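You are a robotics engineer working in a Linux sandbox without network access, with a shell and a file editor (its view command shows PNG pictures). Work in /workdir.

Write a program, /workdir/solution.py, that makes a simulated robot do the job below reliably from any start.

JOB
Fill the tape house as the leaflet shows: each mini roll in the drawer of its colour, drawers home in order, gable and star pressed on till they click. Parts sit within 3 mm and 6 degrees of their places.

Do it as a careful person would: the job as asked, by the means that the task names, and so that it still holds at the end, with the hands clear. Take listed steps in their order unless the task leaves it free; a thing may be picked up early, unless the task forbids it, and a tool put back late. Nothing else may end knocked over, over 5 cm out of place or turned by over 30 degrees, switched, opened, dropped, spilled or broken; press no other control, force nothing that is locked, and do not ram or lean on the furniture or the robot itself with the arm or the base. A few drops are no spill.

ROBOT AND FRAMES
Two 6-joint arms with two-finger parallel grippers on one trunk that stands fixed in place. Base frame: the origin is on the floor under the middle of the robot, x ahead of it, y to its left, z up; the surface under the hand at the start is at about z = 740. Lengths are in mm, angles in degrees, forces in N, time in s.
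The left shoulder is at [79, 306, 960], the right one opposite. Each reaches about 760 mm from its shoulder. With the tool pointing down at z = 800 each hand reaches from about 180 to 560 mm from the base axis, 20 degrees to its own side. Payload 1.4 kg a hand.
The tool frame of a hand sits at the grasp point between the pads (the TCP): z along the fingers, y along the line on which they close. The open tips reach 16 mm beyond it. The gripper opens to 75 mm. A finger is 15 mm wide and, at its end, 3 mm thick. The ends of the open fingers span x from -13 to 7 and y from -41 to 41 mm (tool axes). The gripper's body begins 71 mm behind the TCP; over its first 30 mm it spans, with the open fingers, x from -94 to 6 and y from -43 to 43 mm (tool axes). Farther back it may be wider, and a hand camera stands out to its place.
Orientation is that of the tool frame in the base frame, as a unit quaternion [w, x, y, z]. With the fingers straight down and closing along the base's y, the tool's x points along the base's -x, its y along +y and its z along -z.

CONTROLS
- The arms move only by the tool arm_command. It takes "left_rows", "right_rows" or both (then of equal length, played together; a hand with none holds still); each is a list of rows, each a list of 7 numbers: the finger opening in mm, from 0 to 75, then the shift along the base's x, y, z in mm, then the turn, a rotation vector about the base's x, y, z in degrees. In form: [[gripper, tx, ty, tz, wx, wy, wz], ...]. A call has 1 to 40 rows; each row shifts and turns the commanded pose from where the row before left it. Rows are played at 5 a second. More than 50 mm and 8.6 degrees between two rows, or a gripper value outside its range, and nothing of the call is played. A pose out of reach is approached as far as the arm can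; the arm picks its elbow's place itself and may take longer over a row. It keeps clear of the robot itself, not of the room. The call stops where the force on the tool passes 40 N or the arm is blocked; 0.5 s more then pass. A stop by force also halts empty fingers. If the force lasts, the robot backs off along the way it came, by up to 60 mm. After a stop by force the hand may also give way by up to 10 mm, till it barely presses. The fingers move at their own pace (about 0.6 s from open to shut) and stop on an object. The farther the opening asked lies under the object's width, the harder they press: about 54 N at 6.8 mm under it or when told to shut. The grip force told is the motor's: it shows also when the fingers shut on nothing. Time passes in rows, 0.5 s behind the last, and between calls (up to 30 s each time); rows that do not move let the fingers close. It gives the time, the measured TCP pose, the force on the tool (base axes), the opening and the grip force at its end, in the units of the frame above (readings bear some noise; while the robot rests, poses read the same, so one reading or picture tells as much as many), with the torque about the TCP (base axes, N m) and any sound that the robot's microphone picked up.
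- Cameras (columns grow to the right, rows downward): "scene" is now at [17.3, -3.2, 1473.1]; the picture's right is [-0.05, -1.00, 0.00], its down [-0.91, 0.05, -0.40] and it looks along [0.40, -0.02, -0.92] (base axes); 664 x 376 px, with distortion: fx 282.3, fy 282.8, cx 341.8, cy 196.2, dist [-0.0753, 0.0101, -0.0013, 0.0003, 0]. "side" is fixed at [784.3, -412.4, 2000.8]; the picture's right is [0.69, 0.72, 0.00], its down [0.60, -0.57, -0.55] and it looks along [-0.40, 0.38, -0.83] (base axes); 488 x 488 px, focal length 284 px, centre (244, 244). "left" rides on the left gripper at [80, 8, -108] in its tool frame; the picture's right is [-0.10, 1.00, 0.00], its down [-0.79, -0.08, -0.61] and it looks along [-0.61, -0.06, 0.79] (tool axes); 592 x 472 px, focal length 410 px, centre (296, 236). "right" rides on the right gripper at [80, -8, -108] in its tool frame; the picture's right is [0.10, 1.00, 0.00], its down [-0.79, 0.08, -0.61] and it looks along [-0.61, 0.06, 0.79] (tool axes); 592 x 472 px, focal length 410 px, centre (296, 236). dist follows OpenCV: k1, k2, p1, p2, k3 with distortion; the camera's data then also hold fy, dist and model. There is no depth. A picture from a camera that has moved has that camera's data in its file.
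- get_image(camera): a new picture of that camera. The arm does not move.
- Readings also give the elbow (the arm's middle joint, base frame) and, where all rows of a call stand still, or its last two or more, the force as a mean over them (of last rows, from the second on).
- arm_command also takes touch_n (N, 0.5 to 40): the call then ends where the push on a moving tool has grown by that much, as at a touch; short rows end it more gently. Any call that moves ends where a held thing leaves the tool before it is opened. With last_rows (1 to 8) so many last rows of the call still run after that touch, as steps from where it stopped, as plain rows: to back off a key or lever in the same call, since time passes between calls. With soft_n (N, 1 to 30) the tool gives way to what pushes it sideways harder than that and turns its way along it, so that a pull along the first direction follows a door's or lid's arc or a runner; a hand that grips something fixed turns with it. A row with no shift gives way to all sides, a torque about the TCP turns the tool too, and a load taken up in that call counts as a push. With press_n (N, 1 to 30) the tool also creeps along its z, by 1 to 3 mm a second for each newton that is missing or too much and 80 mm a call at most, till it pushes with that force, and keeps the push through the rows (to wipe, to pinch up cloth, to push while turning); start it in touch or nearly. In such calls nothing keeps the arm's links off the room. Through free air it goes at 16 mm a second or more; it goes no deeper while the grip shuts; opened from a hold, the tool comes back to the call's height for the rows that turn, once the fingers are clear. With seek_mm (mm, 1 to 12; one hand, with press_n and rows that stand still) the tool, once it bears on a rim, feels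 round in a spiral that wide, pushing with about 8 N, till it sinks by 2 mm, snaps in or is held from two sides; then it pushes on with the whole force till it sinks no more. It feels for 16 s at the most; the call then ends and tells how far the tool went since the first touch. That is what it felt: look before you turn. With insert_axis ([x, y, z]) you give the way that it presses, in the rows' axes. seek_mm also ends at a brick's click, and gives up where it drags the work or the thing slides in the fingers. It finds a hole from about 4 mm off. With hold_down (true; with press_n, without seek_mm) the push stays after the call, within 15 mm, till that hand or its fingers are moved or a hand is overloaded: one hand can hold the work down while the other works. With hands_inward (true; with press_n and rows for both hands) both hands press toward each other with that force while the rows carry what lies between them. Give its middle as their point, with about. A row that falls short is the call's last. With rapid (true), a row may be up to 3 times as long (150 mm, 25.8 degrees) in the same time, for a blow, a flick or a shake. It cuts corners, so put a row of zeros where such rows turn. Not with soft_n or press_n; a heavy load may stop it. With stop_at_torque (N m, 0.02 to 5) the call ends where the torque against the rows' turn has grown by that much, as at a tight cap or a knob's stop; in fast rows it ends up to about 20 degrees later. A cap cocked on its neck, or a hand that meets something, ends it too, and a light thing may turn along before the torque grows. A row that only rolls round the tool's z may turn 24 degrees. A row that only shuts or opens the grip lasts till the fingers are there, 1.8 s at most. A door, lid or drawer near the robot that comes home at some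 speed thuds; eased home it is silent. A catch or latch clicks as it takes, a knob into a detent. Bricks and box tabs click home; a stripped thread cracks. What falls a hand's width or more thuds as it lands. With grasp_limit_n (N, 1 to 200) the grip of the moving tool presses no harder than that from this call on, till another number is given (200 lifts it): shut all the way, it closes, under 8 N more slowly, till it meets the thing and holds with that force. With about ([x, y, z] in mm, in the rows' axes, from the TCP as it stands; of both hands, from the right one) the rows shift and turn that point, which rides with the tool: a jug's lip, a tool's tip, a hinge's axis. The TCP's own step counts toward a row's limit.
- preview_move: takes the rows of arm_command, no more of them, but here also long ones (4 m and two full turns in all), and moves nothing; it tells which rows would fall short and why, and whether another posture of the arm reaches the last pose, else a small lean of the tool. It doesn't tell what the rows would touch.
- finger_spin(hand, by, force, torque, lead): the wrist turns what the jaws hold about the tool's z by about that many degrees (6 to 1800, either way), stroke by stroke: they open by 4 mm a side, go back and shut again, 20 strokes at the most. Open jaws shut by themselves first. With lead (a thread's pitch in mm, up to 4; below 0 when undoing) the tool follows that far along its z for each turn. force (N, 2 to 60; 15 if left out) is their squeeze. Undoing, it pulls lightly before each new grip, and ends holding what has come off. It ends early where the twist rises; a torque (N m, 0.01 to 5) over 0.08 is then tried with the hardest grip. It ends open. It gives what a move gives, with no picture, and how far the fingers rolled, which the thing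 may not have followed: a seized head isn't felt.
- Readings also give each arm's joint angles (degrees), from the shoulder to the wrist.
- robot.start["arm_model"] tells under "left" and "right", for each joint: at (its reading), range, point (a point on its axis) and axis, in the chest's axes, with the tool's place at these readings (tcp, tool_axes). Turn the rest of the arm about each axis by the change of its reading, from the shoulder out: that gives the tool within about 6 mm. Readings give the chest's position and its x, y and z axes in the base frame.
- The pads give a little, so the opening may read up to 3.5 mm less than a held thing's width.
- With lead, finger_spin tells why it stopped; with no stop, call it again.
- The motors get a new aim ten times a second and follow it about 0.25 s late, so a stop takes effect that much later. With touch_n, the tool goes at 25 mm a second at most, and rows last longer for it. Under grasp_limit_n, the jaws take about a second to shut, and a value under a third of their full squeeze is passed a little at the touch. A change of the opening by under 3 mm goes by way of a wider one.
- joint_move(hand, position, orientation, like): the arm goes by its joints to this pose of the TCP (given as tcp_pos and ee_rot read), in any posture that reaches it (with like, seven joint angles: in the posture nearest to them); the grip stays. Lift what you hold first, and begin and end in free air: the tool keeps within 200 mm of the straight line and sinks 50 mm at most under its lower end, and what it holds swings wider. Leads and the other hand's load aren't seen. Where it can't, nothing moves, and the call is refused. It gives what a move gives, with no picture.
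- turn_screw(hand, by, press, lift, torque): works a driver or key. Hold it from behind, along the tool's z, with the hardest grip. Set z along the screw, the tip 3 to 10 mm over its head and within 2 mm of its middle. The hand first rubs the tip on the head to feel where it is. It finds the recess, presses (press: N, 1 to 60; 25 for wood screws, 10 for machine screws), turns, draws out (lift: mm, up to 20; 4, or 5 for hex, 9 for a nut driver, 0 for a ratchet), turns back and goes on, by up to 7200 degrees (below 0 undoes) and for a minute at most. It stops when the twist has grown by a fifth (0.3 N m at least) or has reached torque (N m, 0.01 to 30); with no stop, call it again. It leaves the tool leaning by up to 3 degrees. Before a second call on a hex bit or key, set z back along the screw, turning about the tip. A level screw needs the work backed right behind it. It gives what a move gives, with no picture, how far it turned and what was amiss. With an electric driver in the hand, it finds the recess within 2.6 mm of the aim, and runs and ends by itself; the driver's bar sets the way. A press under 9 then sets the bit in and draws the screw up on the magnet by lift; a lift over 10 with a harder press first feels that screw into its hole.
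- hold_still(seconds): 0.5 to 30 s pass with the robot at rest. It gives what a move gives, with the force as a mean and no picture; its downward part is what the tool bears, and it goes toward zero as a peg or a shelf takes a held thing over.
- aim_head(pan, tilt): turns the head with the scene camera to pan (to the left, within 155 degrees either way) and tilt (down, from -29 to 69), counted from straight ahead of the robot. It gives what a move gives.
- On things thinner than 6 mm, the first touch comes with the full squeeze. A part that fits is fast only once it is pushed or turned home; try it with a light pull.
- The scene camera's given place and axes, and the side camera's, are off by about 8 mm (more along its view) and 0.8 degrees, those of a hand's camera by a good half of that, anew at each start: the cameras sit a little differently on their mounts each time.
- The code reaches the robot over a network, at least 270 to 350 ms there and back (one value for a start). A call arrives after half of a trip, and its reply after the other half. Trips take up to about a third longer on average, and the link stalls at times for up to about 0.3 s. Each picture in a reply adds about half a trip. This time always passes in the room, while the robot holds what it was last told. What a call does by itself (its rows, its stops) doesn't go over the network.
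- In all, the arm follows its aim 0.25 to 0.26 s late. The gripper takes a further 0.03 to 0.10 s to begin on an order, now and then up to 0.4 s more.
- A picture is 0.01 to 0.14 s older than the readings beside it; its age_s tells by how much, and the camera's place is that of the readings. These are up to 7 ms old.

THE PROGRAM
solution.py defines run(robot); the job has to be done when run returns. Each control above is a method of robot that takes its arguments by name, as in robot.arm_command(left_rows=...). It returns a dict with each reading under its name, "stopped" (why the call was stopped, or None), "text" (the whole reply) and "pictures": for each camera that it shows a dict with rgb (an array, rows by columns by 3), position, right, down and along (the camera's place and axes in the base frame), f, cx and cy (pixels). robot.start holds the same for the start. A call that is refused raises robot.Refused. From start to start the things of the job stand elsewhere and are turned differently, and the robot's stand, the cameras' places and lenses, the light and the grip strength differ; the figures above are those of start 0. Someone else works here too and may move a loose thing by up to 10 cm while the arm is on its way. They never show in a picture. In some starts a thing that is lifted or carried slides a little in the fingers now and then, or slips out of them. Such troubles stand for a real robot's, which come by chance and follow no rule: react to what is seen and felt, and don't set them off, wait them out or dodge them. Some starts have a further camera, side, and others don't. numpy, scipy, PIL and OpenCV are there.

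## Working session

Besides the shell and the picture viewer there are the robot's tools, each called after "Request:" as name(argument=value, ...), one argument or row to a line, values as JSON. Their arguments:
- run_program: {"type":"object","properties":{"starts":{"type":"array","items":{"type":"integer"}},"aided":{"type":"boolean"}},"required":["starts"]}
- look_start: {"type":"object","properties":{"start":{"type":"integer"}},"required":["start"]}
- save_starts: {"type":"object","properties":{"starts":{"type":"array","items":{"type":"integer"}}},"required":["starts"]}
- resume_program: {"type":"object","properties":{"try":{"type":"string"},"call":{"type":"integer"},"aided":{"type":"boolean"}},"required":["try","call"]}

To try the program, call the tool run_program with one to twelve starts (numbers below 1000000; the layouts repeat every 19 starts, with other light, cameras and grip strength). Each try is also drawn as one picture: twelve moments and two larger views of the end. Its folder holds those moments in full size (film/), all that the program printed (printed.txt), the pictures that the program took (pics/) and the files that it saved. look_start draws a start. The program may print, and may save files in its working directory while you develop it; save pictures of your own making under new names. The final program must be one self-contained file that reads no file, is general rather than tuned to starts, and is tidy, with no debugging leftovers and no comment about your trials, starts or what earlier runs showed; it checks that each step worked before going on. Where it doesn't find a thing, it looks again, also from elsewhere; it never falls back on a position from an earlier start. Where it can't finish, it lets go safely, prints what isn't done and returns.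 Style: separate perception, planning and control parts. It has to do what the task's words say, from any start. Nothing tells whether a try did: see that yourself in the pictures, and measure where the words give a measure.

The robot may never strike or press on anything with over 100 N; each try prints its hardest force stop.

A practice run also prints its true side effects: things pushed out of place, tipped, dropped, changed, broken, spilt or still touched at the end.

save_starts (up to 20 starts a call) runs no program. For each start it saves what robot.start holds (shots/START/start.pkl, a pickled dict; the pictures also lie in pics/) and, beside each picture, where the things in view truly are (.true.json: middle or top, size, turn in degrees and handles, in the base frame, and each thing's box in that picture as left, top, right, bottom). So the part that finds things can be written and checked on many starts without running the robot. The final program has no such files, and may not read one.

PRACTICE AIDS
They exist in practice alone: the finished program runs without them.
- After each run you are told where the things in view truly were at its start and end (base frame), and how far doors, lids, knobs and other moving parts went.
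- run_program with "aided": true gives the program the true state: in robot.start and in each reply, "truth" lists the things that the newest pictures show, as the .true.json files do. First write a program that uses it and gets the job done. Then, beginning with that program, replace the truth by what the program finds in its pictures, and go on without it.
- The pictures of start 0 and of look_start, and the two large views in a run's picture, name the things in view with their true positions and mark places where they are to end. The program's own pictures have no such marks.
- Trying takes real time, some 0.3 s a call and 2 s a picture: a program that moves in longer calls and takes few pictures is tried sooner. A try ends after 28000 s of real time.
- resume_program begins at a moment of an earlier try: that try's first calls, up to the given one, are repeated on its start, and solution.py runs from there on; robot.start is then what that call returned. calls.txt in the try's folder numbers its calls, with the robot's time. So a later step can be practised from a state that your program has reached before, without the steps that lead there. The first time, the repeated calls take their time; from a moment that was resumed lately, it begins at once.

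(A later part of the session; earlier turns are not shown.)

Request:
run_program(
  starts=[97,98,101,102,103,104,105,107,108,109,110,111],
  aided=true,
)

```text
start 97: the program ran to its end; ended at 1545 s after 862 calls; force stops 0; side effects: none; picture: runs/027_start97/film.png
truly, at the start (base frame, mm): plywood house middle [493.0, -89.0, 787.0], turned -90.0 degrees; little drawer middle [753.0, -357.0, 753.0], turned 167.0 degrees; mini roll middle [352.0, 157.0, 747.0], turned 130.0 degrees; little drawer middle [513.0, 98.0, 753.0], turned 73.0 degrees; mini roll middle [556.0, -425.0, 747.0], turned 24.0 degrees; little drawer middle [539.0, -305.0, 753.0], turned -44.0 degrees; mini roll middle [458.0, 399.0, 747.0], turned -55.0 degrees; little drawer middle [752.0, 283.0, 753.0], turned -164.0 degrees; mini roll middle [463.0, 288.0, 747.0], turned -58.0 degrees; little drawer middle [334.0, -389.0, 753.0], turned -37.0 degrees; mini roll middle [591.0, -82.0, 747.0], turned -48.0 degrees; little drawer middle [349.0, 19.0, 753.0], turned 64.0 degrees; mini roll middle [393.0, 92.0, 747.0], turned 29.0 degrees; little drawer middle [545.0, 323.0, 753.0], turned -34.0 degrees; mini roll middle [306.0, -158.0, 747.0], turned 19.0 degrees; little drawer middle [603.0, -558.0, 753.0], turned -18.0 degrees
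truly, at the end (base frame, mm): plywood house middle [501.0, 6.0, 787.0], turned -90.0 degrees; little drawer middle [475.0, 86.0, 808.0], turned -90.0 degrees; little drawer middle [476.0, 32.0, 808.0], turned -90.0 degrees; little drawer middle [476.0, -20.0, 808.0], turned -90.0 degrees; little drawer middle [476.0, -73.0, 808.0], turned -90.0 degrees; little drawer middle [476.0, 86.0, 777.0], turned -90.0 degrees; little drawer middle [476.0, 33.0, 777.0], turned -90.0 degrees; little drawer middle [476.0, -21.0, 777.0], turned -90.0 degrees; little drawer middle [477.0, -73.0, 777.0], turned -90.0 degrees; gable middle [486.0, 6.0, 865.0], turned -90.0 degrees; star middle [486.0, 6.0, 928.0], turned -89.0 degrees
The tape house is filled, and gable and star have clicked.
calls 862 t 1545.2 cpu 129

start 98: the program ran to its end; ended at 1298 s after 740 calls; force stops 0; side effects: none; picture: runs/027_start98/film.png
truly, at the start (base frame, mm): plywood house middle [440.0, 14.0, 787.0], turned 0.0 degrees; little drawer middle [598.0, -319.0, 753.0], turned 40.0 degrees; mini roll middle [475.0, 264.0, 747.0], turned 91.0 degrees; little drawer middle [526.0, 401.0, 753.0], turned 1.0 degrees; mini roll middle [447.0, -563.0, 747.0], turned -155.0 degrees; little drawer middle [385.0, -387.0, 753.0], turned -95.0 degrees; mini roll middle [647.0, 120.0, 747.0], turned -176.0 degrees; little drawer middle [307.0, 119.0, 753.0], turned 31.0 degrees; mini roll middle [415.0, 128.0, 747.0], turned -56.0 degrees; little drawer middle [574.0, -487.0, 753.0], turned 49.0 degrees; mini roll middle [623.0, -84.0, 747.0], turned -158.0 degrees; little drawer middle [753.0, 184.0, 753.0], turned -86.0 degrees; mini roll middle [534.0, 228.0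, 747.0], turned 27.0 degrees; little drawer middle [270.0, 358.0, 753.0], turned -51.0 degrees; mini roll middle [694.0, -363.0, 747.0], turned -4.0 degrees; little drawer middle [329.0, -239.0, 753.0], turned -83.0 degrees
truly, at the end (base frame, mm): plywood house middle [498.0, 27.0, 787.0], turned -89.0 degrees; little drawer middle [471.0, 106.0, 808.0], turned -89.0 degrees; little drawer middle [472.0, 53.0, 808.0], turned -89.0 degrees; mini roll middle [477.0, 55.0, 807.0], turned -74.0 degrees; little drawer middle [473.0, 0.0, 808.0], turned -89.0 degrees; mini roll middle [479.0, -2.0, 807.0], turned 164.0 degrees; little drawer middle [474.0, -53.0, 808.0], turned -89.0 degrees; little drawer middle [471.0, 106.0, 777.0], turned -89.0 degrees; little drawer middle [472.0, 53.0, 777.0], turned -89.0 degrees; mini roll middle [479.0, 53.0, 775.0], turned 6.0 degrees; little drawer middle [473.0, 0.0, 777.0], turned -89.0 degrees; mini roll middle [479.0, 1.0, 775.0], turned 56.0 degrees; little drawer middle [475.0, -53.0, 777.0], turned -89.0 degrees; mini roll middle [480.0, -53.0, 775.0], turned -176.0 degrees; gable middle [483.0, 27.0, 865.0], turned -89.0 degrees; star middle [483.0, 27.0, 928.0], turned -87.0 degrees
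The tape house is filled, and gable and star have clicked.
calls 740 t 1298.2 cpu 108

start 101: the program ran to its end; ended at 1447 s after 822 calls; force stops 0; side effects: none; picture: runs/027_start101/film.png
truly, at the start (base frame, mm): plywood house middle [456.0, 120.0, 787.0], turned 27.0 degrees; little drawer middle [591.0, -156.0, 753.0], turned -101.0 degrees; mini roll middle [459.0, 560.0, 747.0], turned 23.0 degrees; little drawer middle [703.0, 85.0, 753.0], turned -7.0 degrees; mini roll middle [409.0, -38.0, 747.0], turned 99.0 degrees; little drawer middle [507.0, -57.0, 753.0], turned -106.0 degrees; mini roll middle [582.0, 613.0, 747.0], turned -87.0 degrees; little drawer middle [434.0, 425.0, 753.0], turned -102.0 degrees; mini roll middle [624.0, 112.0, 747.0], turned 6.0 degrees; little drawer middle [691.0, -267.0, 753.0], turned 142.0 degrees; mini roll middle [345.0, -107.0, 747.0], turned -68.0 degrees; little drawer middle [593.0, 281.0, 753.0], turned 89.0 degrees; mini roll middle [466.0, 349.0, 747.0], turned 36.0 degrees; little drawer middle [323.0, 270.0, 753.0], turned -165.0 degrees; mini roll middle [402.0, -231.0, 747.0], turned -27.0 degrees; little drawer middle [320.0, -274.0, 753.0], turned 34.0 degrees
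truly, at the end (base frame, mm): plywood house middle [450.0, 35.0, 787.0], turned -84.0 degrees; little drawer middle [418.0, 112.0, 808.0], turned -84.0 degrees; little drawer middle [423.0, 59.0, 808.0], turned -84.0 degrees; little drawer middle [429.0, 6.0, 808.0], turned -84.0 degrees; little drawer middle [434.0, -47.0, 808.0], turned -84.0 degrees; little drawer middle [418.0, 112.0, 777.0], turned -84.0 degrees; little drawer middle [423.0, 59.0, 777.0], turned -84.0 degrees; little drawer middle [429.0, 6.0, 777.0], turned -84.0 degrees; little drawer middle [434.0, -47.0, 777.0], turned -84.0 degrees; gable middle [436.0, 34.0, 865.0], turned -85.0 degrees; star middle [436.0, 34.0, 928.0], turned -84.0 degrees
The tape house is filled, and gable and star have clicked.
calls 822 t 1447.0 cpu 114

start 102: the program ran to its end; ended at 1327 s after 765 calls; force stops 0; side effects: none; picture: runs/027_start102/film.png
truly, at the start (base frame, mm): plywood house middle [533.0, -153.0, 787.0], turned -84.0 degrees; little drawer middle [641.0, -261.0, 753.0], turned 118.0 degrees; mini roll middle [535.0, 258.0, 747.0], turned 63.0 degrees; little drawer middle [551.0, 130.0, 753.0], turned 103.0 degrees; mini roll middle [377.0, -318.0, 747.0], turned 55.0 degrees; little drawer middle [334.0, -493.0, 753.0], turned -38.0 degrees; mini roll middle [371.0, 38.0, 747.0], turned 158.0 degrees; little drawer middle [365.0, -135.0, 753.0], turned -59.0 degrees; mini roll middle [614.0, 282.0, 747.0], turned 86.0 degrees; little drawer middle [664.0, -458.0, 753.0], turned 21.0 degrees; mini roll middle [431.0, -544.0, 747.0], turned -130.0 degrees; little drawer middle [440.0, 211.0, 753.0], turned -103.0 degrees; mini roll middle [396.0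, 325.0, 747.0], turned 61.0 degrees; little drawer middle [642.0, -168.0, 753.0], turned 39.0 degrees; mini roll middle [479.0, -651.0, 747.0], turned 174.0 degrees; little drawer middle [562.0, -434.0, 753.0], turned -107.0 degrees
truly, at the end (base frame, mm): plywood house middle [495.0, 16.0, 787.0], turned -92.0 degrees; little drawer middle [472.0, 95.0, 808.0], turned -92.0 degrees; mini roll middle [480.0, 97.0, 807.0], turned 15.0 degrees; little drawer middle [471.0, 43.0, 808.0], turned -92.0 degrees; mini roll middle [477.0, 42.0, 807.0], turned 136.0 degrees; little drawer middle [469.0, -10.0, 808.0], turned -92.0 degrees; mini roll middle [474.0, -11.0, 807.0], turned -8.0 degrees; little drawer middle [467.0, -63.0, 808.0], turned -92.0 degrees; mini roll middle [475.0, -64.0, 807.0], turned 25.0 degrees; little drawer middle [473.0, 96.0, 777.0], turned -92.0 degrees; mini roll middle [481.0, 96.0, 775.0], turned -110.0 degrees; little drawer middle [471.0, 42.0, 777.0], turned -92.0 degrees; mini roll middle [477.0, 42.0, 775.0], turned 59.0 degrees; little drawer middle [469.0, -10.0, 777.0], turned -92.0 degrees; mini roll middle [474.0, -11.0, 775.0], turned -147.0 degrees; little drawer middle [468.0, -63.0, 777.0], turned -92.0 degrees
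The tape house is filled, and gable and star have clicked.
calls 765 t 1326.8 cpu 106

start 103: the program ran to its end; ended at 1363 s after 746 calls; force stops 0; side effects: none; picture: runs/027_start103/film.png
truly, at the start (base frame, mm): plywood house middle [428.0, -89.0, 787.0], turned 151.0 degrees; little drawer middle [509.0, -434.0, 753.0], turned 120.0 degrees; mini roll middle [457.0, 278.0, 747.0], turned 16.0 degrees; little drawer middle [549.0, 313.0, 753.0], turned -17.0 degrees; mini roll middle [765.0, -299.0, 747.0], turned -177.0 degrees; little drawer middle [502.0, -574.0, 753.0], turned 64.0 degrees; mini roll middle [647.0, 78.0, 747.0], turned 174.0 degrees; little drawer middle [316.0, 369.0, 753.0], turned -3.0 degrees; mini roll middle [591.0, -59.0, 747.0], turned 166.0 degrees; little drawer middle [641.0, -400.0, 753.0], turned -75.0 degrees; mini roll middle [757.0, -481.0, 747.0], turned -120.0 degrees; little drawer middle [617.0, -200.0, 753.0], turned -123.0 degrees; mini roll middle [443.0, 129.0, 747.0], turned 72.0 degrees; little drawer middle [412.0, 421.0, 753.0], turned 142.0 degrees; mini roll middle [636.0, -577.0, 747.0], turned 123.0 degrees; little drawer middle [368.0, -258.0, 753.0], turned -153.0 degrees
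truly, at the end (base frame, mm): plywood house middle [510.0, 20.0, 787.0], turned -89.0 degrees; little drawer middle [485.0, 46.0, 808.0], turned -89.0 degrees; little drawer middle [487.0, -60.0, 808.0], turned -89.0 degrees; little drawer middle [485.0, 47.0, 777.0], turned -89.0 degrees; little drawer middle [486.0, -7.0, 777.0], turned -89.0 degrees; little drawer middle [487.0, -60.0, 777.0], turned -89.0 degrees; gable middle [537.0, 237.0, 759.0], turned 104.0 degrees; star middle [544.0, -315.0, 782.0], turned -66.0 degrees; star block middle [544.0, -315.0, 749.0], turned -66.0 degrees; gable rest middle [584.0, 248.0, 748.0], turned -75.0 degrees
Could not finish the gable, as the left arm finds no clear way.
Not done: the gable; putting the gable's rest back; the star; putting the star's block back; the last check; taking the hands away.
calls 746 t 1362.8 cpu 124

start 104: the program ran to its end; ended at 1441 s after 813 calls; force stops 0; side effects: none; picture: runs/027_start104/film.png
truly, at the start (base frame, mm): plywood house middle [425.0, -76.0, 787.0], turned -179.0 degrees; little drawer middle [516.0, -343.0, 753.0], turned -151.0 degrees; mini roll middle [384.0, 83.0, 747.0], turned 99.0 degrees; little drawer middle [556.0, 63.0, 753.0], turned 81.0 degrees; mini roll middle [441.0, -490.0, 747.0], turned 18.0 degrees; little drawer middle [625.0, -263.0, 753.0], turned 172.0 degrees; mini roll middle [624.0, -64.0, 747.0], turned 30.0 degrees; little drawer middle [517.0, 268.0, 753.0], turned -73.0 degrees; mini roll middle [406.0, 152.0, 747.0], turned 57.0 degrees; little drawer middle [668.0, -503.0, 753.0], turned 40.0 degrees; mini roll middle [372.0, -245.0, 747.0], turned 150.0 degrees; little drawer middle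 [311.0, 210.0, 753.0], turned -23.0 degrees; mini roll middle [404.0, 447.0, 747.0], turned -91.0 degrees; little drawer middle [773.0, 218.0, 753.0], turned -80.0 degrees; mini roll middle [456.0, -177.0, 747.0], turned 38.0 degrees; little drawer middle [294.0, -370.0, 753.0], turned 144.0 degrees
truly, at the end (base frame, mm): plywood house middle [507.0, 4.0, 787.0], turned -91.0 degrees; little drawer middle [483.0, 84.0, 808.0], turned -90.0 degrees; little drawer middle [483.0, 31.0, 808.0], turned -90.0 degrees; mini roll middle [488.0, 32.0, 807.0], turned 102.0 degrees; little drawer middle [482.0, -22.0, 808.0], turned -91.0 degrees; little drawer middle [481.0, -75.0, 808.0], turned -91.0 degrees; little drawer middle [483.0, 84.0, 777.0], turned -91.0 degrees; little drawer middle [483.0, 32.0, 777.0], turned -91.0 degrees; little drawer middle [482.0, -22.0, 777.0], turned -91.0 degrees; little drawer middle [482.0, -75.0, 777.0], turned -91.0 degrees; mini roll middle [488.0, -77.0, 775.0], turned 107.0 degrees; gable middle [492.0, 4.0, 865.0], turned -91.0 degrees; star middle [492.0, 4.0, 928.0], turned -91.0 degrees; star block middle [538.0, -205.0, 749.0], turned -84.0 degrees
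The tape house is filled, and gable and star have clicked.
calls 813 t 1441.2 cpu 116

start 105: the program ran to its end; ended at 1350 s after 764 calls; force stops 0; side effects: none; picture: runs/027_start105/film.png
truly, at the start (base frame, mm): plywood house middle [384.0, 7.0, 787.0], turned 97.0 degrees; little drawer middle [517.0, -106.0, 753.0], turned -99.0 degrees; mini roll middle [406.0, 275.0, 747.0], turned 115.0 degrees; little drawer middle [440.0, 431.0, 753.0], turned -175.0 degrees; mini roll middle [479.0, -313.0, 747.0], turned 139.0 degrees; little drawer middle [585.0, -269.0, 753.0], turned 97.0 degrees; mini roll middle [629.0, 322.0, 747.0], turned -79.0 degrees; little drawer middle [677.0, 126.0, 753.0], turned -115.0 degrees; mini roll middle [532.0, 135.0, 747.0], turned 154.0 degrees; little drawer middle [659.0, -385.0, 753.0], turned 22.0 degrees; mini roll middle [688.0, -145.0, 747.0], turned -11.0 degrees; little drawer middle [509.0, 242.0, 753.0], turned -33.0 degrees; mini roll middle [499.0, 542.0, 747.0], turned 149.0 degrees; little drawer middle [526.0, 362.0, 753.0], turned -179.0 degrees; mini roll middle [653.0, 14.0, 747.0], turned 146.0 degrees; little drawer middle [386.0, -233.0, 753.0], turned -47.0 degrees
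truly, at the end (base frame, mm): plywood house middle [500.0, 12.0, 787.0], turned -93.0 degrees; little drawer middle [479.0, 92.0, 808.0], turned -93.0 degrees; little drawer middle [477.0, 39.0, 808.0], turned -93.0 degrees; little drawer middle [474.0, -14.0, 808.0], turned -93.0 degrees; little drawer middle [472.0, -67.0, 808.0], turned -93.0 degrees; little drawer middle [479.0, 93.0, 777.0], turned -93.0 degrees; little drawer middle [477.0, 40.0, 777.0], turned -93.0 degrees; little drawer middle [474.0, -14.0, 777.0], turned -93.0 degrees; little drawer middle [472.0, -66.0, 777.0], turned -93.0 degrees; gable middle [485.0, 13.0, 865.0], turned -93.0 degrees; star middle [485.0, 13.0, 928.0], turned -92.0 degrees
The tape house is filled, and gable and star have clicked.
calls 764 t 1349.9 cpu 122

start 107: the program ran to its end; ended at 1452 s after 832 calls; force stops 0; side effects: none; picture: runs/027_start107/film.png
truly, at the start (base frame, mm): plywood house middle [553.0, -28.0, 787.0], turned -89.0 degrees; little drawer middle [400.0, -19.0, 753.0], turned 14.0 degrees; mini roll middle [593.0, 472.0, 747.0], turned -64.0 degrees; little drawer middle [379.0, 139.0, 753.0], turned -177.0 degrees; mini roll middle [442.0, -235.0, 747.0], turned 165.0 degrees; little drawer middle [492.0, -404.0, 753.0], turned -35.0 degrees; mini roll middle [471.0, 248.0, 747.0], turned -126.0 degrees; little drawer middle [405.0, 390.0, 753.0], turned 60.0 degrees; mini roll middle [452.0, 121.0, 747.0], turned 170.0 degrees; little drawer middle [634.0, -252.0, 753.0], turned 175.0 degrees; little drawer middle [544.0, 200.0, 753.0], turned 98.0 degrees; mini roll middle [321.0, 218.0, 747.0], turned -54.0 degrees; little drawer middle [546.0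, 335.0, 753.0], turned 133.0 degrees; little drawer middle [643.0, 76.0, 753.0], turned 91.0 degrees; mini roll middle [455.0, -167.0, 747.0], turned 101.0 degrees; gable middle [650.0, 265.0, 786.0], turned -86.0 degrees
truly, at the end (base frame, mm): plywood house middle [488.0, 17.0, 787.0], turned -91.0 degrees; little drawer middle [463.0, 96.0, 808.0], turned -91.0 degrees; mini roll middle [468.0, 95.0, 807.0], turned -143.0 degrees; little drawer middle [463.0, 43.0, 808.0], turned -91.0 degrees; little drawer middle [463.0, -10.0, 808.0], turned -91.0 degrees; little drawer middle [462.0, -62.0, 808.0], turned -91.0 degrees; little drawer middle [465.0, 97.0, 777.0], turned -91.0 degrees; little drawer middle [464.0, 43.0, 777.0], turned -91.0 degrees; little drawer middle [463.0, -9.0, 777.0], turned -91.0 degrees; little drawer middle [463.0, -63.0, 777.0], turned -91.0 degrees; gable middle [473.0, 17.0, 865.0], turned -91.0 degrees; star middle [473.0, 17.0, 928.0], turned -91.0 degrees
The tape house is filled, and gable and star have clicked.
calls 832 t 1452.1 cpu 124

start 108: the program ran to its end; ended at 1580 s after 896 calls; force stops 0; side effects: none; picture: runs/027_start108/film.png
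truly, at the start (base frame, mm): plywood house middle [558.0, 30.0, 787.0], turned 94.0 degrees; little drawer middle [451.0, 110.0, 753.0], turned -146.0 degrees; mini roll middle [480.0, 193.0, 747.0], turned 93.0 degrees; little drawer middle [773.0, 327.0, 753.0], turned -105.0 degrees; mini roll middle [463.0, -171.0, 747.0], turned -48.0 degrees; little drawer middle [662.0, -376.0, 753.0], turned -57.0 degrees; mini roll middle [691.0, 503.0, 747.0], turned -166.0 degrees; little drawer middle [508.0, 356.0, 753.0], turned -7.0 degrees; mini roll middle [363.0, 286.0, 747.0], turned 17.0 degrees; little drawer middle [387.0, -295.0, 753.0], turned 174.0 degrees; mini roll middle [620.0, -216.0, 747.0], turned 170.0 degrees; little drawer middle [352.0, 43.0, 753.0], turned 180.0 degrees; mini roll middle [407.0, 213.0, 747.0], turned 119.0 degrees; little drawer middle [389.0, 410.0, 753.0], turned -88.0 degrees; mini roll middle [533.0, -253.0, 747.0], turned -98.0 degrees; little drawer middle [370.0, -459.0, 753.0], turned -9.0 degrees
truly, at the end (base frame, mm): plywood house middle [488.0, 9.0, 787.0], turned -93.0 degrees; little drawer middle [468.0, 90.0, 808.0], turned -93.0 degrees; little drawer middle [465.0, 38.0, 808.0], turned -93.0 degrees; little drawer middle [462.0, -16.0, 808.0], turned -93.0 degrees; little drawer middle [459.0, -69.0, 808.0], turned -93.0 degrees; little drawer middle [468.0, 90.0, 777.0], turned -93.0 degrees; little drawer middle [465.0, 37.0, 777.0], turned -93.0 degrees; little drawer middle [463.0, -15.0, 777.0], turned -93.0 degrees; little drawer middle [460.0, -69.0, 777.0], turned -93.0 degrees; gable middle [473.0, 10.0, 865.0], turned -93.0 degrees; star middle [473.0, 10.0, 928.0], turned -93.0 degrees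; gable rest middle [612.0, 361.0, 748.0], turned -90.0 degrees
The tape house is filled, and gable and star have clicked.
calls 896 t 1580.0 cpu 123

start 109: the program ran to its end; ended at 446 s after 226 calls; force stops 0; side effects: none; picture: runs/027_start109/film.png
truly, at the start (base frame, mm): plywood house middle [538.0, -48.0, 787.0], turned -90.0 degrees; little drawer middle [420.0, -110.0, 753.0], turned 36.0 degrees; mini roll middle [551.0, 116.0, 747.0], turned 116.0 degrees; little drawer middle [499.0, 252.0, 753.0], turned -78.0 degrees; mini roll middle [245.0, -240.0, 747.0], turned 53.0 degrees; little drawer middle [551.0, -453.0, 753.0], turned 159.0 degrees; mini roll middle [656.0, -17.0, 747.0], turned -56.0 degrees; little drawer middle [413.0, 86.0, 753.0], turned 75.0 degrees; mini roll middle [423.0, -19.0, 747.0], turned 145.0 degrees; little drawer middle [462.0, -216.0, 753.0], turned -84.0 degrees; mini roll middle [714.0, -331.0, 747.0], turned -100.0 degrees; little drawer middle [599.0, 468.0, 753.0], turned -110.0 degrees; mini roll middle [443.0, 183.0, 747.0], turned 4.0 degrees; little drawer middle [296.0, 175.0, 753.0], turned -14.0 degrees; mini roll middle [382.0, -489.0, 747.0], turned 134.0 degrees; little drawer middle [570.0, -233.0, 753.0], turned 2.0 degrees
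truly, at the end (base frame, mm): plywood house middle [492.0, 22.0, 787.0], turned -91.0 degrees; little drawer middle [470.0, 102.0, 808.0], turned -91.0 degrees; little drawer middle [367.0, 20.0, 753.0], turned -91.0 degrees; mini roll middle [245.0, -240.0, 747.0], turned 53.0 degrees; little drawer middle [551.0, -453.0, 753.0], turned 159.0 degrees; mini roll middle [656.0, -17.0, 747.0], turned -56.0 degrees; little drawer middle [377.0, 254.0, 753.0], turned -90.0 degrees; mini roll middle [358.0, -170.0, 747.0], turned 145.0 degrees; little drawer middle [462.0, -216.0, 753.0], turned -84.0 degrees; mini roll middle [714.0, -331.0, 747.0], turned -100.0 degrees; little drawer middle [599.0, 468.0, 753.0], turned -110.0 degrees; mini roll middle [433.0, 330.0, 747.0], turned 5.0 degrees; little drawer middle [301.0, 330.0, 753.0], turned -90.0 degrees; mini roll middle [382.0, -489.0, 747.0], turned 134.0 degrees; little drawer middle [570.0, -233.0, 753.0], turned 2.0 degrees; mini roll middle [631.0, -159.0, 747.0], turned 137.0 degrees
Could not finish the white roll and drawer, as the white roll does not show where it should.
Not done: the white roll and drawer; the green roll and drawer; the yellow roll and drawer; the blue roll and drawer; the orange roll and drawer; the purple roll and drawer; the pink roll and drawer; the gable; putting the gable's rest back; the star; putting the star's block back; the last check; taking the hands away.
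calls 226 t 445.4 cpu 46

start 110: the program ran to its end; ended at 1521 s after 837 calls; force stops 0; side effects: none; picture: runs/027_start110/film.png
truly, at the start (base frame, mm): plywood house middle [362.0, -35.0, 787.0], turned 118.0 degrees; little drawer middle [555.0, -252.0, 753.0], turned 80.0 degrees; mini roll middle [563.0, 60.0, 747.0], turned 4.0 degrees; little drawer middle [644.0, -34.0, 753.0], turned 41.0 degrees; mini roll middle [617.0, -123.0, 747.0], turned 92.0 degrees; little drawer middle [523.0, -149.0, 753.0], turned -125.0 degrees; mini roll middle [406.0, 327.0, 747.0], turned -19.0 degrees; little drawer middle [787.0, 224.0, 753.0], turned 106.0 degrees; mini roll middle [755.0, 312.0, 747.0], turned 133.0 degrees; little drawer middle [299.0, -453.0, 753.0], turned 76.0 degrees; mini roll middle [501.0, -70.0, 747.0], turned -133.0 degrees; little drawer middle [490.0, 135.0, 753.0], turned -10.0 degrees; mini roll middle [349.0, 140.0, 747.0], turned -42.0 degrees; little drawer middle [327.0, 283.0, 753.0], turned -172.0 degrees; mini roll middle [445.0, -228.0, 747.0], turned -45.0 degrees; little drawer middle [346.0, -237.0, 753.0], turned 44.0 degrees
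truly, at the end (base frame, mm): plywood house middle [487.0, 21.0, 787.0], turned -91.0 degrees; little drawer middle [462.0, 49.0, 808.0], turned -91.0 degrees; little drawer middle [460.0, -58.0, 808.0], turned -91.0 degrees; little drawer middle [463.0, 48.0, 777.0], turned -91.0 degrees; little drawer middle [461.0, -5.0, 777.0], turned -91.0 degrees; little drawer middle [460.0, -58.0, 777.0], turned -91.0 degrees; gable middle [417.0, 392.0, 754.0], turned -103.0 degrees; star middle [555.0, -354.0, 782.0], turned -74.0 degrees; gable rest middle [483.0, 384.0, 748.0], turned -103.0 degrees; star block middle [555.0, -354.0, 749.0], turned -74.0 degrees
Could not finish the gable, as the gable has fallen.
Not done: the gable; putting the gable's rest back; the star; putting the star's block back; the last check; taking the hands away.
calls 837 t 1520.7 cpu 140

start 111: the program ran to its end; ended at 421 s after 254 calls; force stops 0; side effects: none; picture: runs/027_start111/film.png
truly, at the start (base frame, mm): plywood house middle [533.0, 36.0, 787.0], turned -90.0 degrees; little drawer middle [421.0, -328.0, 753.0], turned -132.0 degrees; mini roll middle [286.0, 476.0, 747.0], turned -157.0 degrees; little drawer middle [299.0, 142.0, 753.0], turned -161.0 degrees; mini roll middle [433.0, -143.0, 747.0], turned -153.0 degrees; little drawer middle [394.0, -468.0, 753.0], turned -107.0 degrees; mini roll middle [434.0, 137.0, 747.0], turned -175.0 degrees; little drawer middle [661.0, 5.0, 753.0], turned 138.0 degrees; mini roll middle [407.0, 71.0, 747.0], turned -125.0 degrees; little drawer middle [546.0, -438.0, 753.0], turned -167.0 degrees; mini roll middle [680.0, 150.0, 747.0], turned 25.0 degrees; little drawer middle [364.0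, 368.0, 753.0], turned -92.0 degrees; mini roll middle [725.0, 265.0, 747.0], turned 125.0 degrees; little drawer middle [475.0, 440.0, 753.0], turned 60.0 degrees; mini roll middle [659.0, -183.0, 747.0], turned 6.0 degrees; little drawer middle [666.0, -263.0, 753.0], turned 158.0 degrees
truly, at the end (base frame, mm): plywood house middle [516.0, 29.0, 787.0], turned -91.0 degrees; little drawer middle [492.0, 108.0, 808.0], turned -91.0 degrees; little drawer middle [465.0, 305.0, 753.0], turned -90.0 degrees; mini roll middle [448.0, -143.0, 747.0], turned -154.0 degrees; little drawer middle [394.0, -468.0, 753.0], turned -107.0 degrees; mini roll middle [417.0, 230.0, 747.0], turned -173.0 degrees; little drawer middle [571.0, -239.0, 753.0], turned 150.0 degrees; mini roll middle [342.0, 230.0, 747.0], turned -123.0 degrees; little drawer middle [546.0, -438.0, 753.0], turned -167.0 degrees; mini roll middle [680.0, 150.0, 747.0], turned 25.0 degrees; little drawer middle [364.0, 368.0, 753.0], turned -92.0 degrees; mini roll middle [725.0, 265.0, 747.0], turned 125.0 degrees; little drawer middle [475.0, 440.0, 753.0], turned 60.0 degrees; mini roll middle [659.0, -183.0, 747.0], turned 6.0 degrees; little drawer middle [666.0, -263.0, 753.0], turned 158.0 degrees; mini roll middle [361.0, -201.0, 747.0], turned -10.0 degrees
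Could not finish the white roll and drawer, as the white roll does not show where it should.
Not done: the white roll and drawer; the green roll and drawer; the yellow roll and drawer; the blue roll and drawer; the orange roll and drawer; the purple roll and drawer; the pink roll and drawer; the gable; putting the gable's rest back; the star; putting the star's block back; the last check; taking the hands away.
calls 254 t 420.5 cpu 50
```

```bash
cd /workdir/dev
python3 r9.py 027 | cut -c1-200; python3 s10.py 027; for s in 109 111; do echo == $s; grep -v "    str\|    feel" ../runs/027_start$s/notes.txt | cut -c1-150 | sed -n '/stow white/,$p' | head -48; done
```

```text
101 D -1 -1 -1 -2 -1 -1 -1 -2 R 0.3,-0.9 1.0,-1.5 0.0,-0.6 0.7,0.2 -0.2,0.4 -0.7,-0.8 0.0,0.9 .
102 D -2 -2 -2 -1 -1 -1 -2 -1 R 1.7,2.2* -0.2,-0.8 -1.0,-0.7 1.4,-0.8 2.2,0.1 0.7,0.2 -1.0,-0.8 .
103 D -1 -1 -1 -1 -1 -1 -1 -1 R -0.9,0.5 -1.1,1.1 0.0,-0.2 -0.0,0.5 0.0,1.0 -0.0,-1.0 0.1,-0.0 .
104 D -2 -1 -1 -1 -2 -1 -1 -0 R 1.2,-0.2 -0.6,1.7 -0.6,0.3 1.8,-0.6 -0.6,0.3 -0.0,0.1 -1.0,0.1 .
105 D -2 -1 -1 -0 -2 -1 -1 -0 R -0.5,-0.3 -0.7,1.7 0.7,-2.3 0.0,-0.6 -1.1,-0.3 -0.9,-1.7 -0.7,0.5 .
107 D -3 -2 -1 -1 -1 -1 -1 -0 R -1.6,-0.9 -0.1,1.2 -1.0,-0.0 -0.4,-0.0 1.0,-0.9 -1.0,0.1 0.0,-1.9 -0.0,1.1
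108 D -1 -1 -1 -1 -1 -1 -0 -0 R 1.0,-0.0 2.6,-0.4* 0.4,-0.7 -0.4,-0.7 1.0,-0.6 0.4,0.4 1.0,-0.6 .
109 D 0 . . . . . . . R -1.0,-0.9 . . . . . . .
110 D -2 -2 -2 -2 -2 -1 -2 -2 R 0.7,0.1 -0.5,-0.2 0.0,-0.8 0.3,1.0 0.2,-1.7 0.5,0.6 1.0,0.1 .
111 D -2 . . . . . . . R -1.0,-0.9 . . . . . . .
97 D -2 -2 -2 -2 -2 -2 -2 -1 R 1.6,-0.9 -0.9,1.1 -0.6,-1.2 2.0,0.1 -1.0,0.6 0.7,-1.6 2.0,-0.3 .
98 D -2 -2 -2 -1 -2 -2 -2 -0 R -0.1,-0.7 -0.8,1.6 0.0,-2.6* -0.8,-0.7 0.7,1.3 0.5,-0.6 -0.1,0.2 .
27_start101  | G:l/t30 wwP | S:r/t30  | S:wwwwwwwwwwP
27_start102  | G:l/t40 wwwP | S:r/t30 wwwwP
27_start103  | G:l/t20  | G: | G: | G: | G:
27_start104  | G:l/t40 wwP | S:r/t40 P
27_start105  | G:l/t30 wwwwwwwwP | S:r/t40 wwwwwwP
27_start107  | G:l/t30 P | S:r/t30 P
27_start108  | G:l/t30 wwwwP | S:r/t48 P
27_start109 
27_start110  | G:l/t20  | G: | G: | G: | G:
27_start111 
027_start97  | G:l/t30 wwP | S:r/t30 wwP
027_start98  | G:l/t30 wwwwP | S:r/t40 wP
== 109
[180 335] stow white
[180 335] pick left white roll Grasp(w35 tilt30)
[184 345] !! the white roll does not show where it should
[184 345]    see white roll None m7
[184 345] find white roll
[187 354] stow white
[187 354] carry_out white drawer Move(left c42 w60 tilt0 tw0@0 -> [362.  18.] yaw-1 [])
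[187 354] pick left white drawer Grasp(w60 tilt0)
[190 363]    see white drawer 0.49/1.00 m0
[192 365]    see white drawer 0.53/1.00 m0
[192 365] clasp left white drawer Grasp(w60 tilt0)
[195 369]    see white drawer 0.57/0.91 m0 [-0.  -0.3  1.5 -0.1  0.  -0. ]
[195 369] set_down left
[198 377] release left
[201 380]    see white drawer 0.51/1.00 m0
[201 380] pick left white roll Grasp(w35 tilt30)
[204 384] !! the white roll does not show where it should
[204 384]    see white roll None m7
[204 384] find white roll
[207 393] stow white
[207 393] pick left white roll Grasp(w35 tilt30)
[211 402] !! the white roll does not show where it should
[211 402]    see white roll None m7
[211 402] find white roll
[214 412] stow white
[214 412] pick left white roll Grasp(w35 tilt30)
[218 421] !! the white roll does not show where it should
[218 421]    see white roll None m7
[218 421] find white roll
[221 430] stow white
[221 430] pick left white roll Grasp(w35 tilt30)
[225 439] !! the white roll does not show where it should
[225 439]    see white roll None m7
[225 439] GIVE UP 
== 111
[175 314] stow white
[175 314] pick left white roll Grasp(w35 tilt30)
[177 319]    see white roll 0.57/1.00 m0
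[179 321]    see white roll 0.50/1.00 m0
[180 323]    nudge [-1.3  1.9  0.2] -> [-0.9  1.7 -0.1] J [1, 2, 3, 4, 5, 6]
[181 323]    see white roll 0.53/1.00 m0
[181 323] clasp left white roll Grasp(w35 tilt30)
[185 328] !! the white roll does not show where it should
[185 328]    see white roll None m7 [0. 0. 0. 0. 0. 0.]
[186 330] set_down left
[189 334] release left
[192 337]    see white roll 0.55/1.00 m0
[192 337] stow white
[192 337] pick left white roll Grasp(w35 tilt30)
[194 340]    see white roll 0.45/1.00 m0
[196 342]    see white roll 0.41/1.00 m0
[196 342] clasp left white roll Grasp(w35 tilt30)
[200 347] !! the white roll does not show where it should
[200 347]    see white roll None m7 [0. 0. 0. 0. 0. 0.]
[201 350] set_down left
[204 354] release left
[207 357]    see white roll 0.53/1.00 m0
[207 357] stow white
[207 357] pick left white roll Grasp(w35 tilt30)
[209 359]    see white roll 0.44/1.00 m0
[211 362]    see white roll 0.43/1.00 m0
[211 362] clasp left white roll Grasp(w35 tilt30)
[215 366] !! the white roll does not show where it should
[215 366]    see white roll None m7 [0. 0. 0. 0. 0. 0.]
[216 369] set_down left
[219 373] release left
[222 376]    see white roll 0.55/1.00 m0
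[222 376] stow white
[222 376] pick left white roll Grasp(w35 tilt30)
[224 378]    see white roll 0.54/1.00 m0
[226 380]    see white roll 0.50/1.00 m0
[228 383]    see white roll 0.45/1.00 m0
[228 383] clasp left white roll Grasp(w35 tilt30)
[232 387] !! the white roll does not show where it should
[232 387]    see white roll None m7 [0. 0. 0. 0. 0. 0.]
[233 390] set_down left
[236 394] release left
[239 397]    see white roll 0.48/1.00 m0
[239 397] stow white
[239 397] pick left white roll Grasp(w35 tilt30)
[241 400]    see white roll 0.51/1.00 m0
[243 402]    see white roll 0.42/1.00 m0
[243 402] clasp left white roll Grasp(w35 tilt30)
```

```bash
cd /workdir/dev; (SC=1.0 python3 sh1.py ../runs/027_start111 177 181 184 185 | cut -c1-400; cp ../v/a.png ../v/b.png); SC=1.0 python3 sh1.py ../runs/027_start109 183 184 187 203 | cut -c1-400
```

```text
177 [('roll', 'white', np.float64(0.57), 0), ('drawer', 'pink', np.float64(0.59), 0), ('drawer', 'yellow', np.float64(0.42), 0), ('house', None, None, 0), ('leaflet', None, None, 0), ('roll', 'pink', np.float64(0.68), 0), ('drawer', 'blue', None, 0), ('roll', 'purple', None, np.int64(2)), ('drawer', 'green', np.float64(0.48), 0), ("star's block", None, np.float64(0.39), 0), ('star', None, np.float
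181 [('roll', 'white', np.float64(0.53), 0), ('drawer', 'pink', np.float64(0.64), 0), ('drawer', 'yellow', np.float64(0.57), 0), ('house', None, None, 0), ('leaflet', None, None, 0), ('roll', 'pink', np.float64(0.62), 0), ('drawer', 'blue', None, 0), ('roll', 'purple', None, np.int64(2)), ('drawer', 'green', np.float64(0.59), 0), ("star's block", None, None, 0), ('star', None, None, 0)]
184 [('roll', 'white', None, np.int64(1)), ('drawer', 'pink', None, 0), ('drawer', 'yellow', np.float64(0.59), 0), ('house', None, None, 0), ('leaflet', None, None, 0), ('roll', 'pink', np.float64(0.74), 0), ('drawer', 'blue', np.float64(0.34), 0), ('roll', 'purple', None, np.int64(2)), ('drawer', 'green', np.float64(0.54), 0), ("star's block", None, np.float64(0.47), 0), ('star', None, np.float64
185 [('roll', 'white', None, np.int64(2)), ('drawer', 'pink', np.float64(0.62), 0), ('drawer', 'yellow', np.float64(0.54), 0), ('house', None, None, 0), ('leaflet', None, None, 0), ('roll', 'pink', np.float64(0.71), 0), ('drawer', 'blue', np.float64(0.35), 0), ('roll', 'purple', None, np.int64(2)), ('drawer', 'green', np.float64(0.57), 0), ("star's block", None, np.float64(0.48), 0), ('star', None
183 [('roll', 'purple', np.float64(0.47), 0), ('roll', 'white', None, np.int64(1))]
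184 [('roll', 'purple', np.float64(0.46), 0), ('roll', 'white', None, np.int64(2))]
187 [('roll', 'yellow', np.float64(0.73), 0), ('drawer', 'red', None, 0), ('drawer', 'white', None, 0), ('house', None, None, 0), ('roll', 'red', None, 0), ('roll', 'green', None, 0), ("gable's rest", None, None, 0), ('gable', None, None, 0), ('leaflet', None, None, 0), ('drawer', 'green', np.float64(0.72), 0), ("star's block", None, np.float64(0.55), 0), ('star', None, np.float64(0.53), 0), ('rol
203 [('roll', 'purple', np.float64(0.46), 0), ('roll', 'white', None, np.int64(1))]
```

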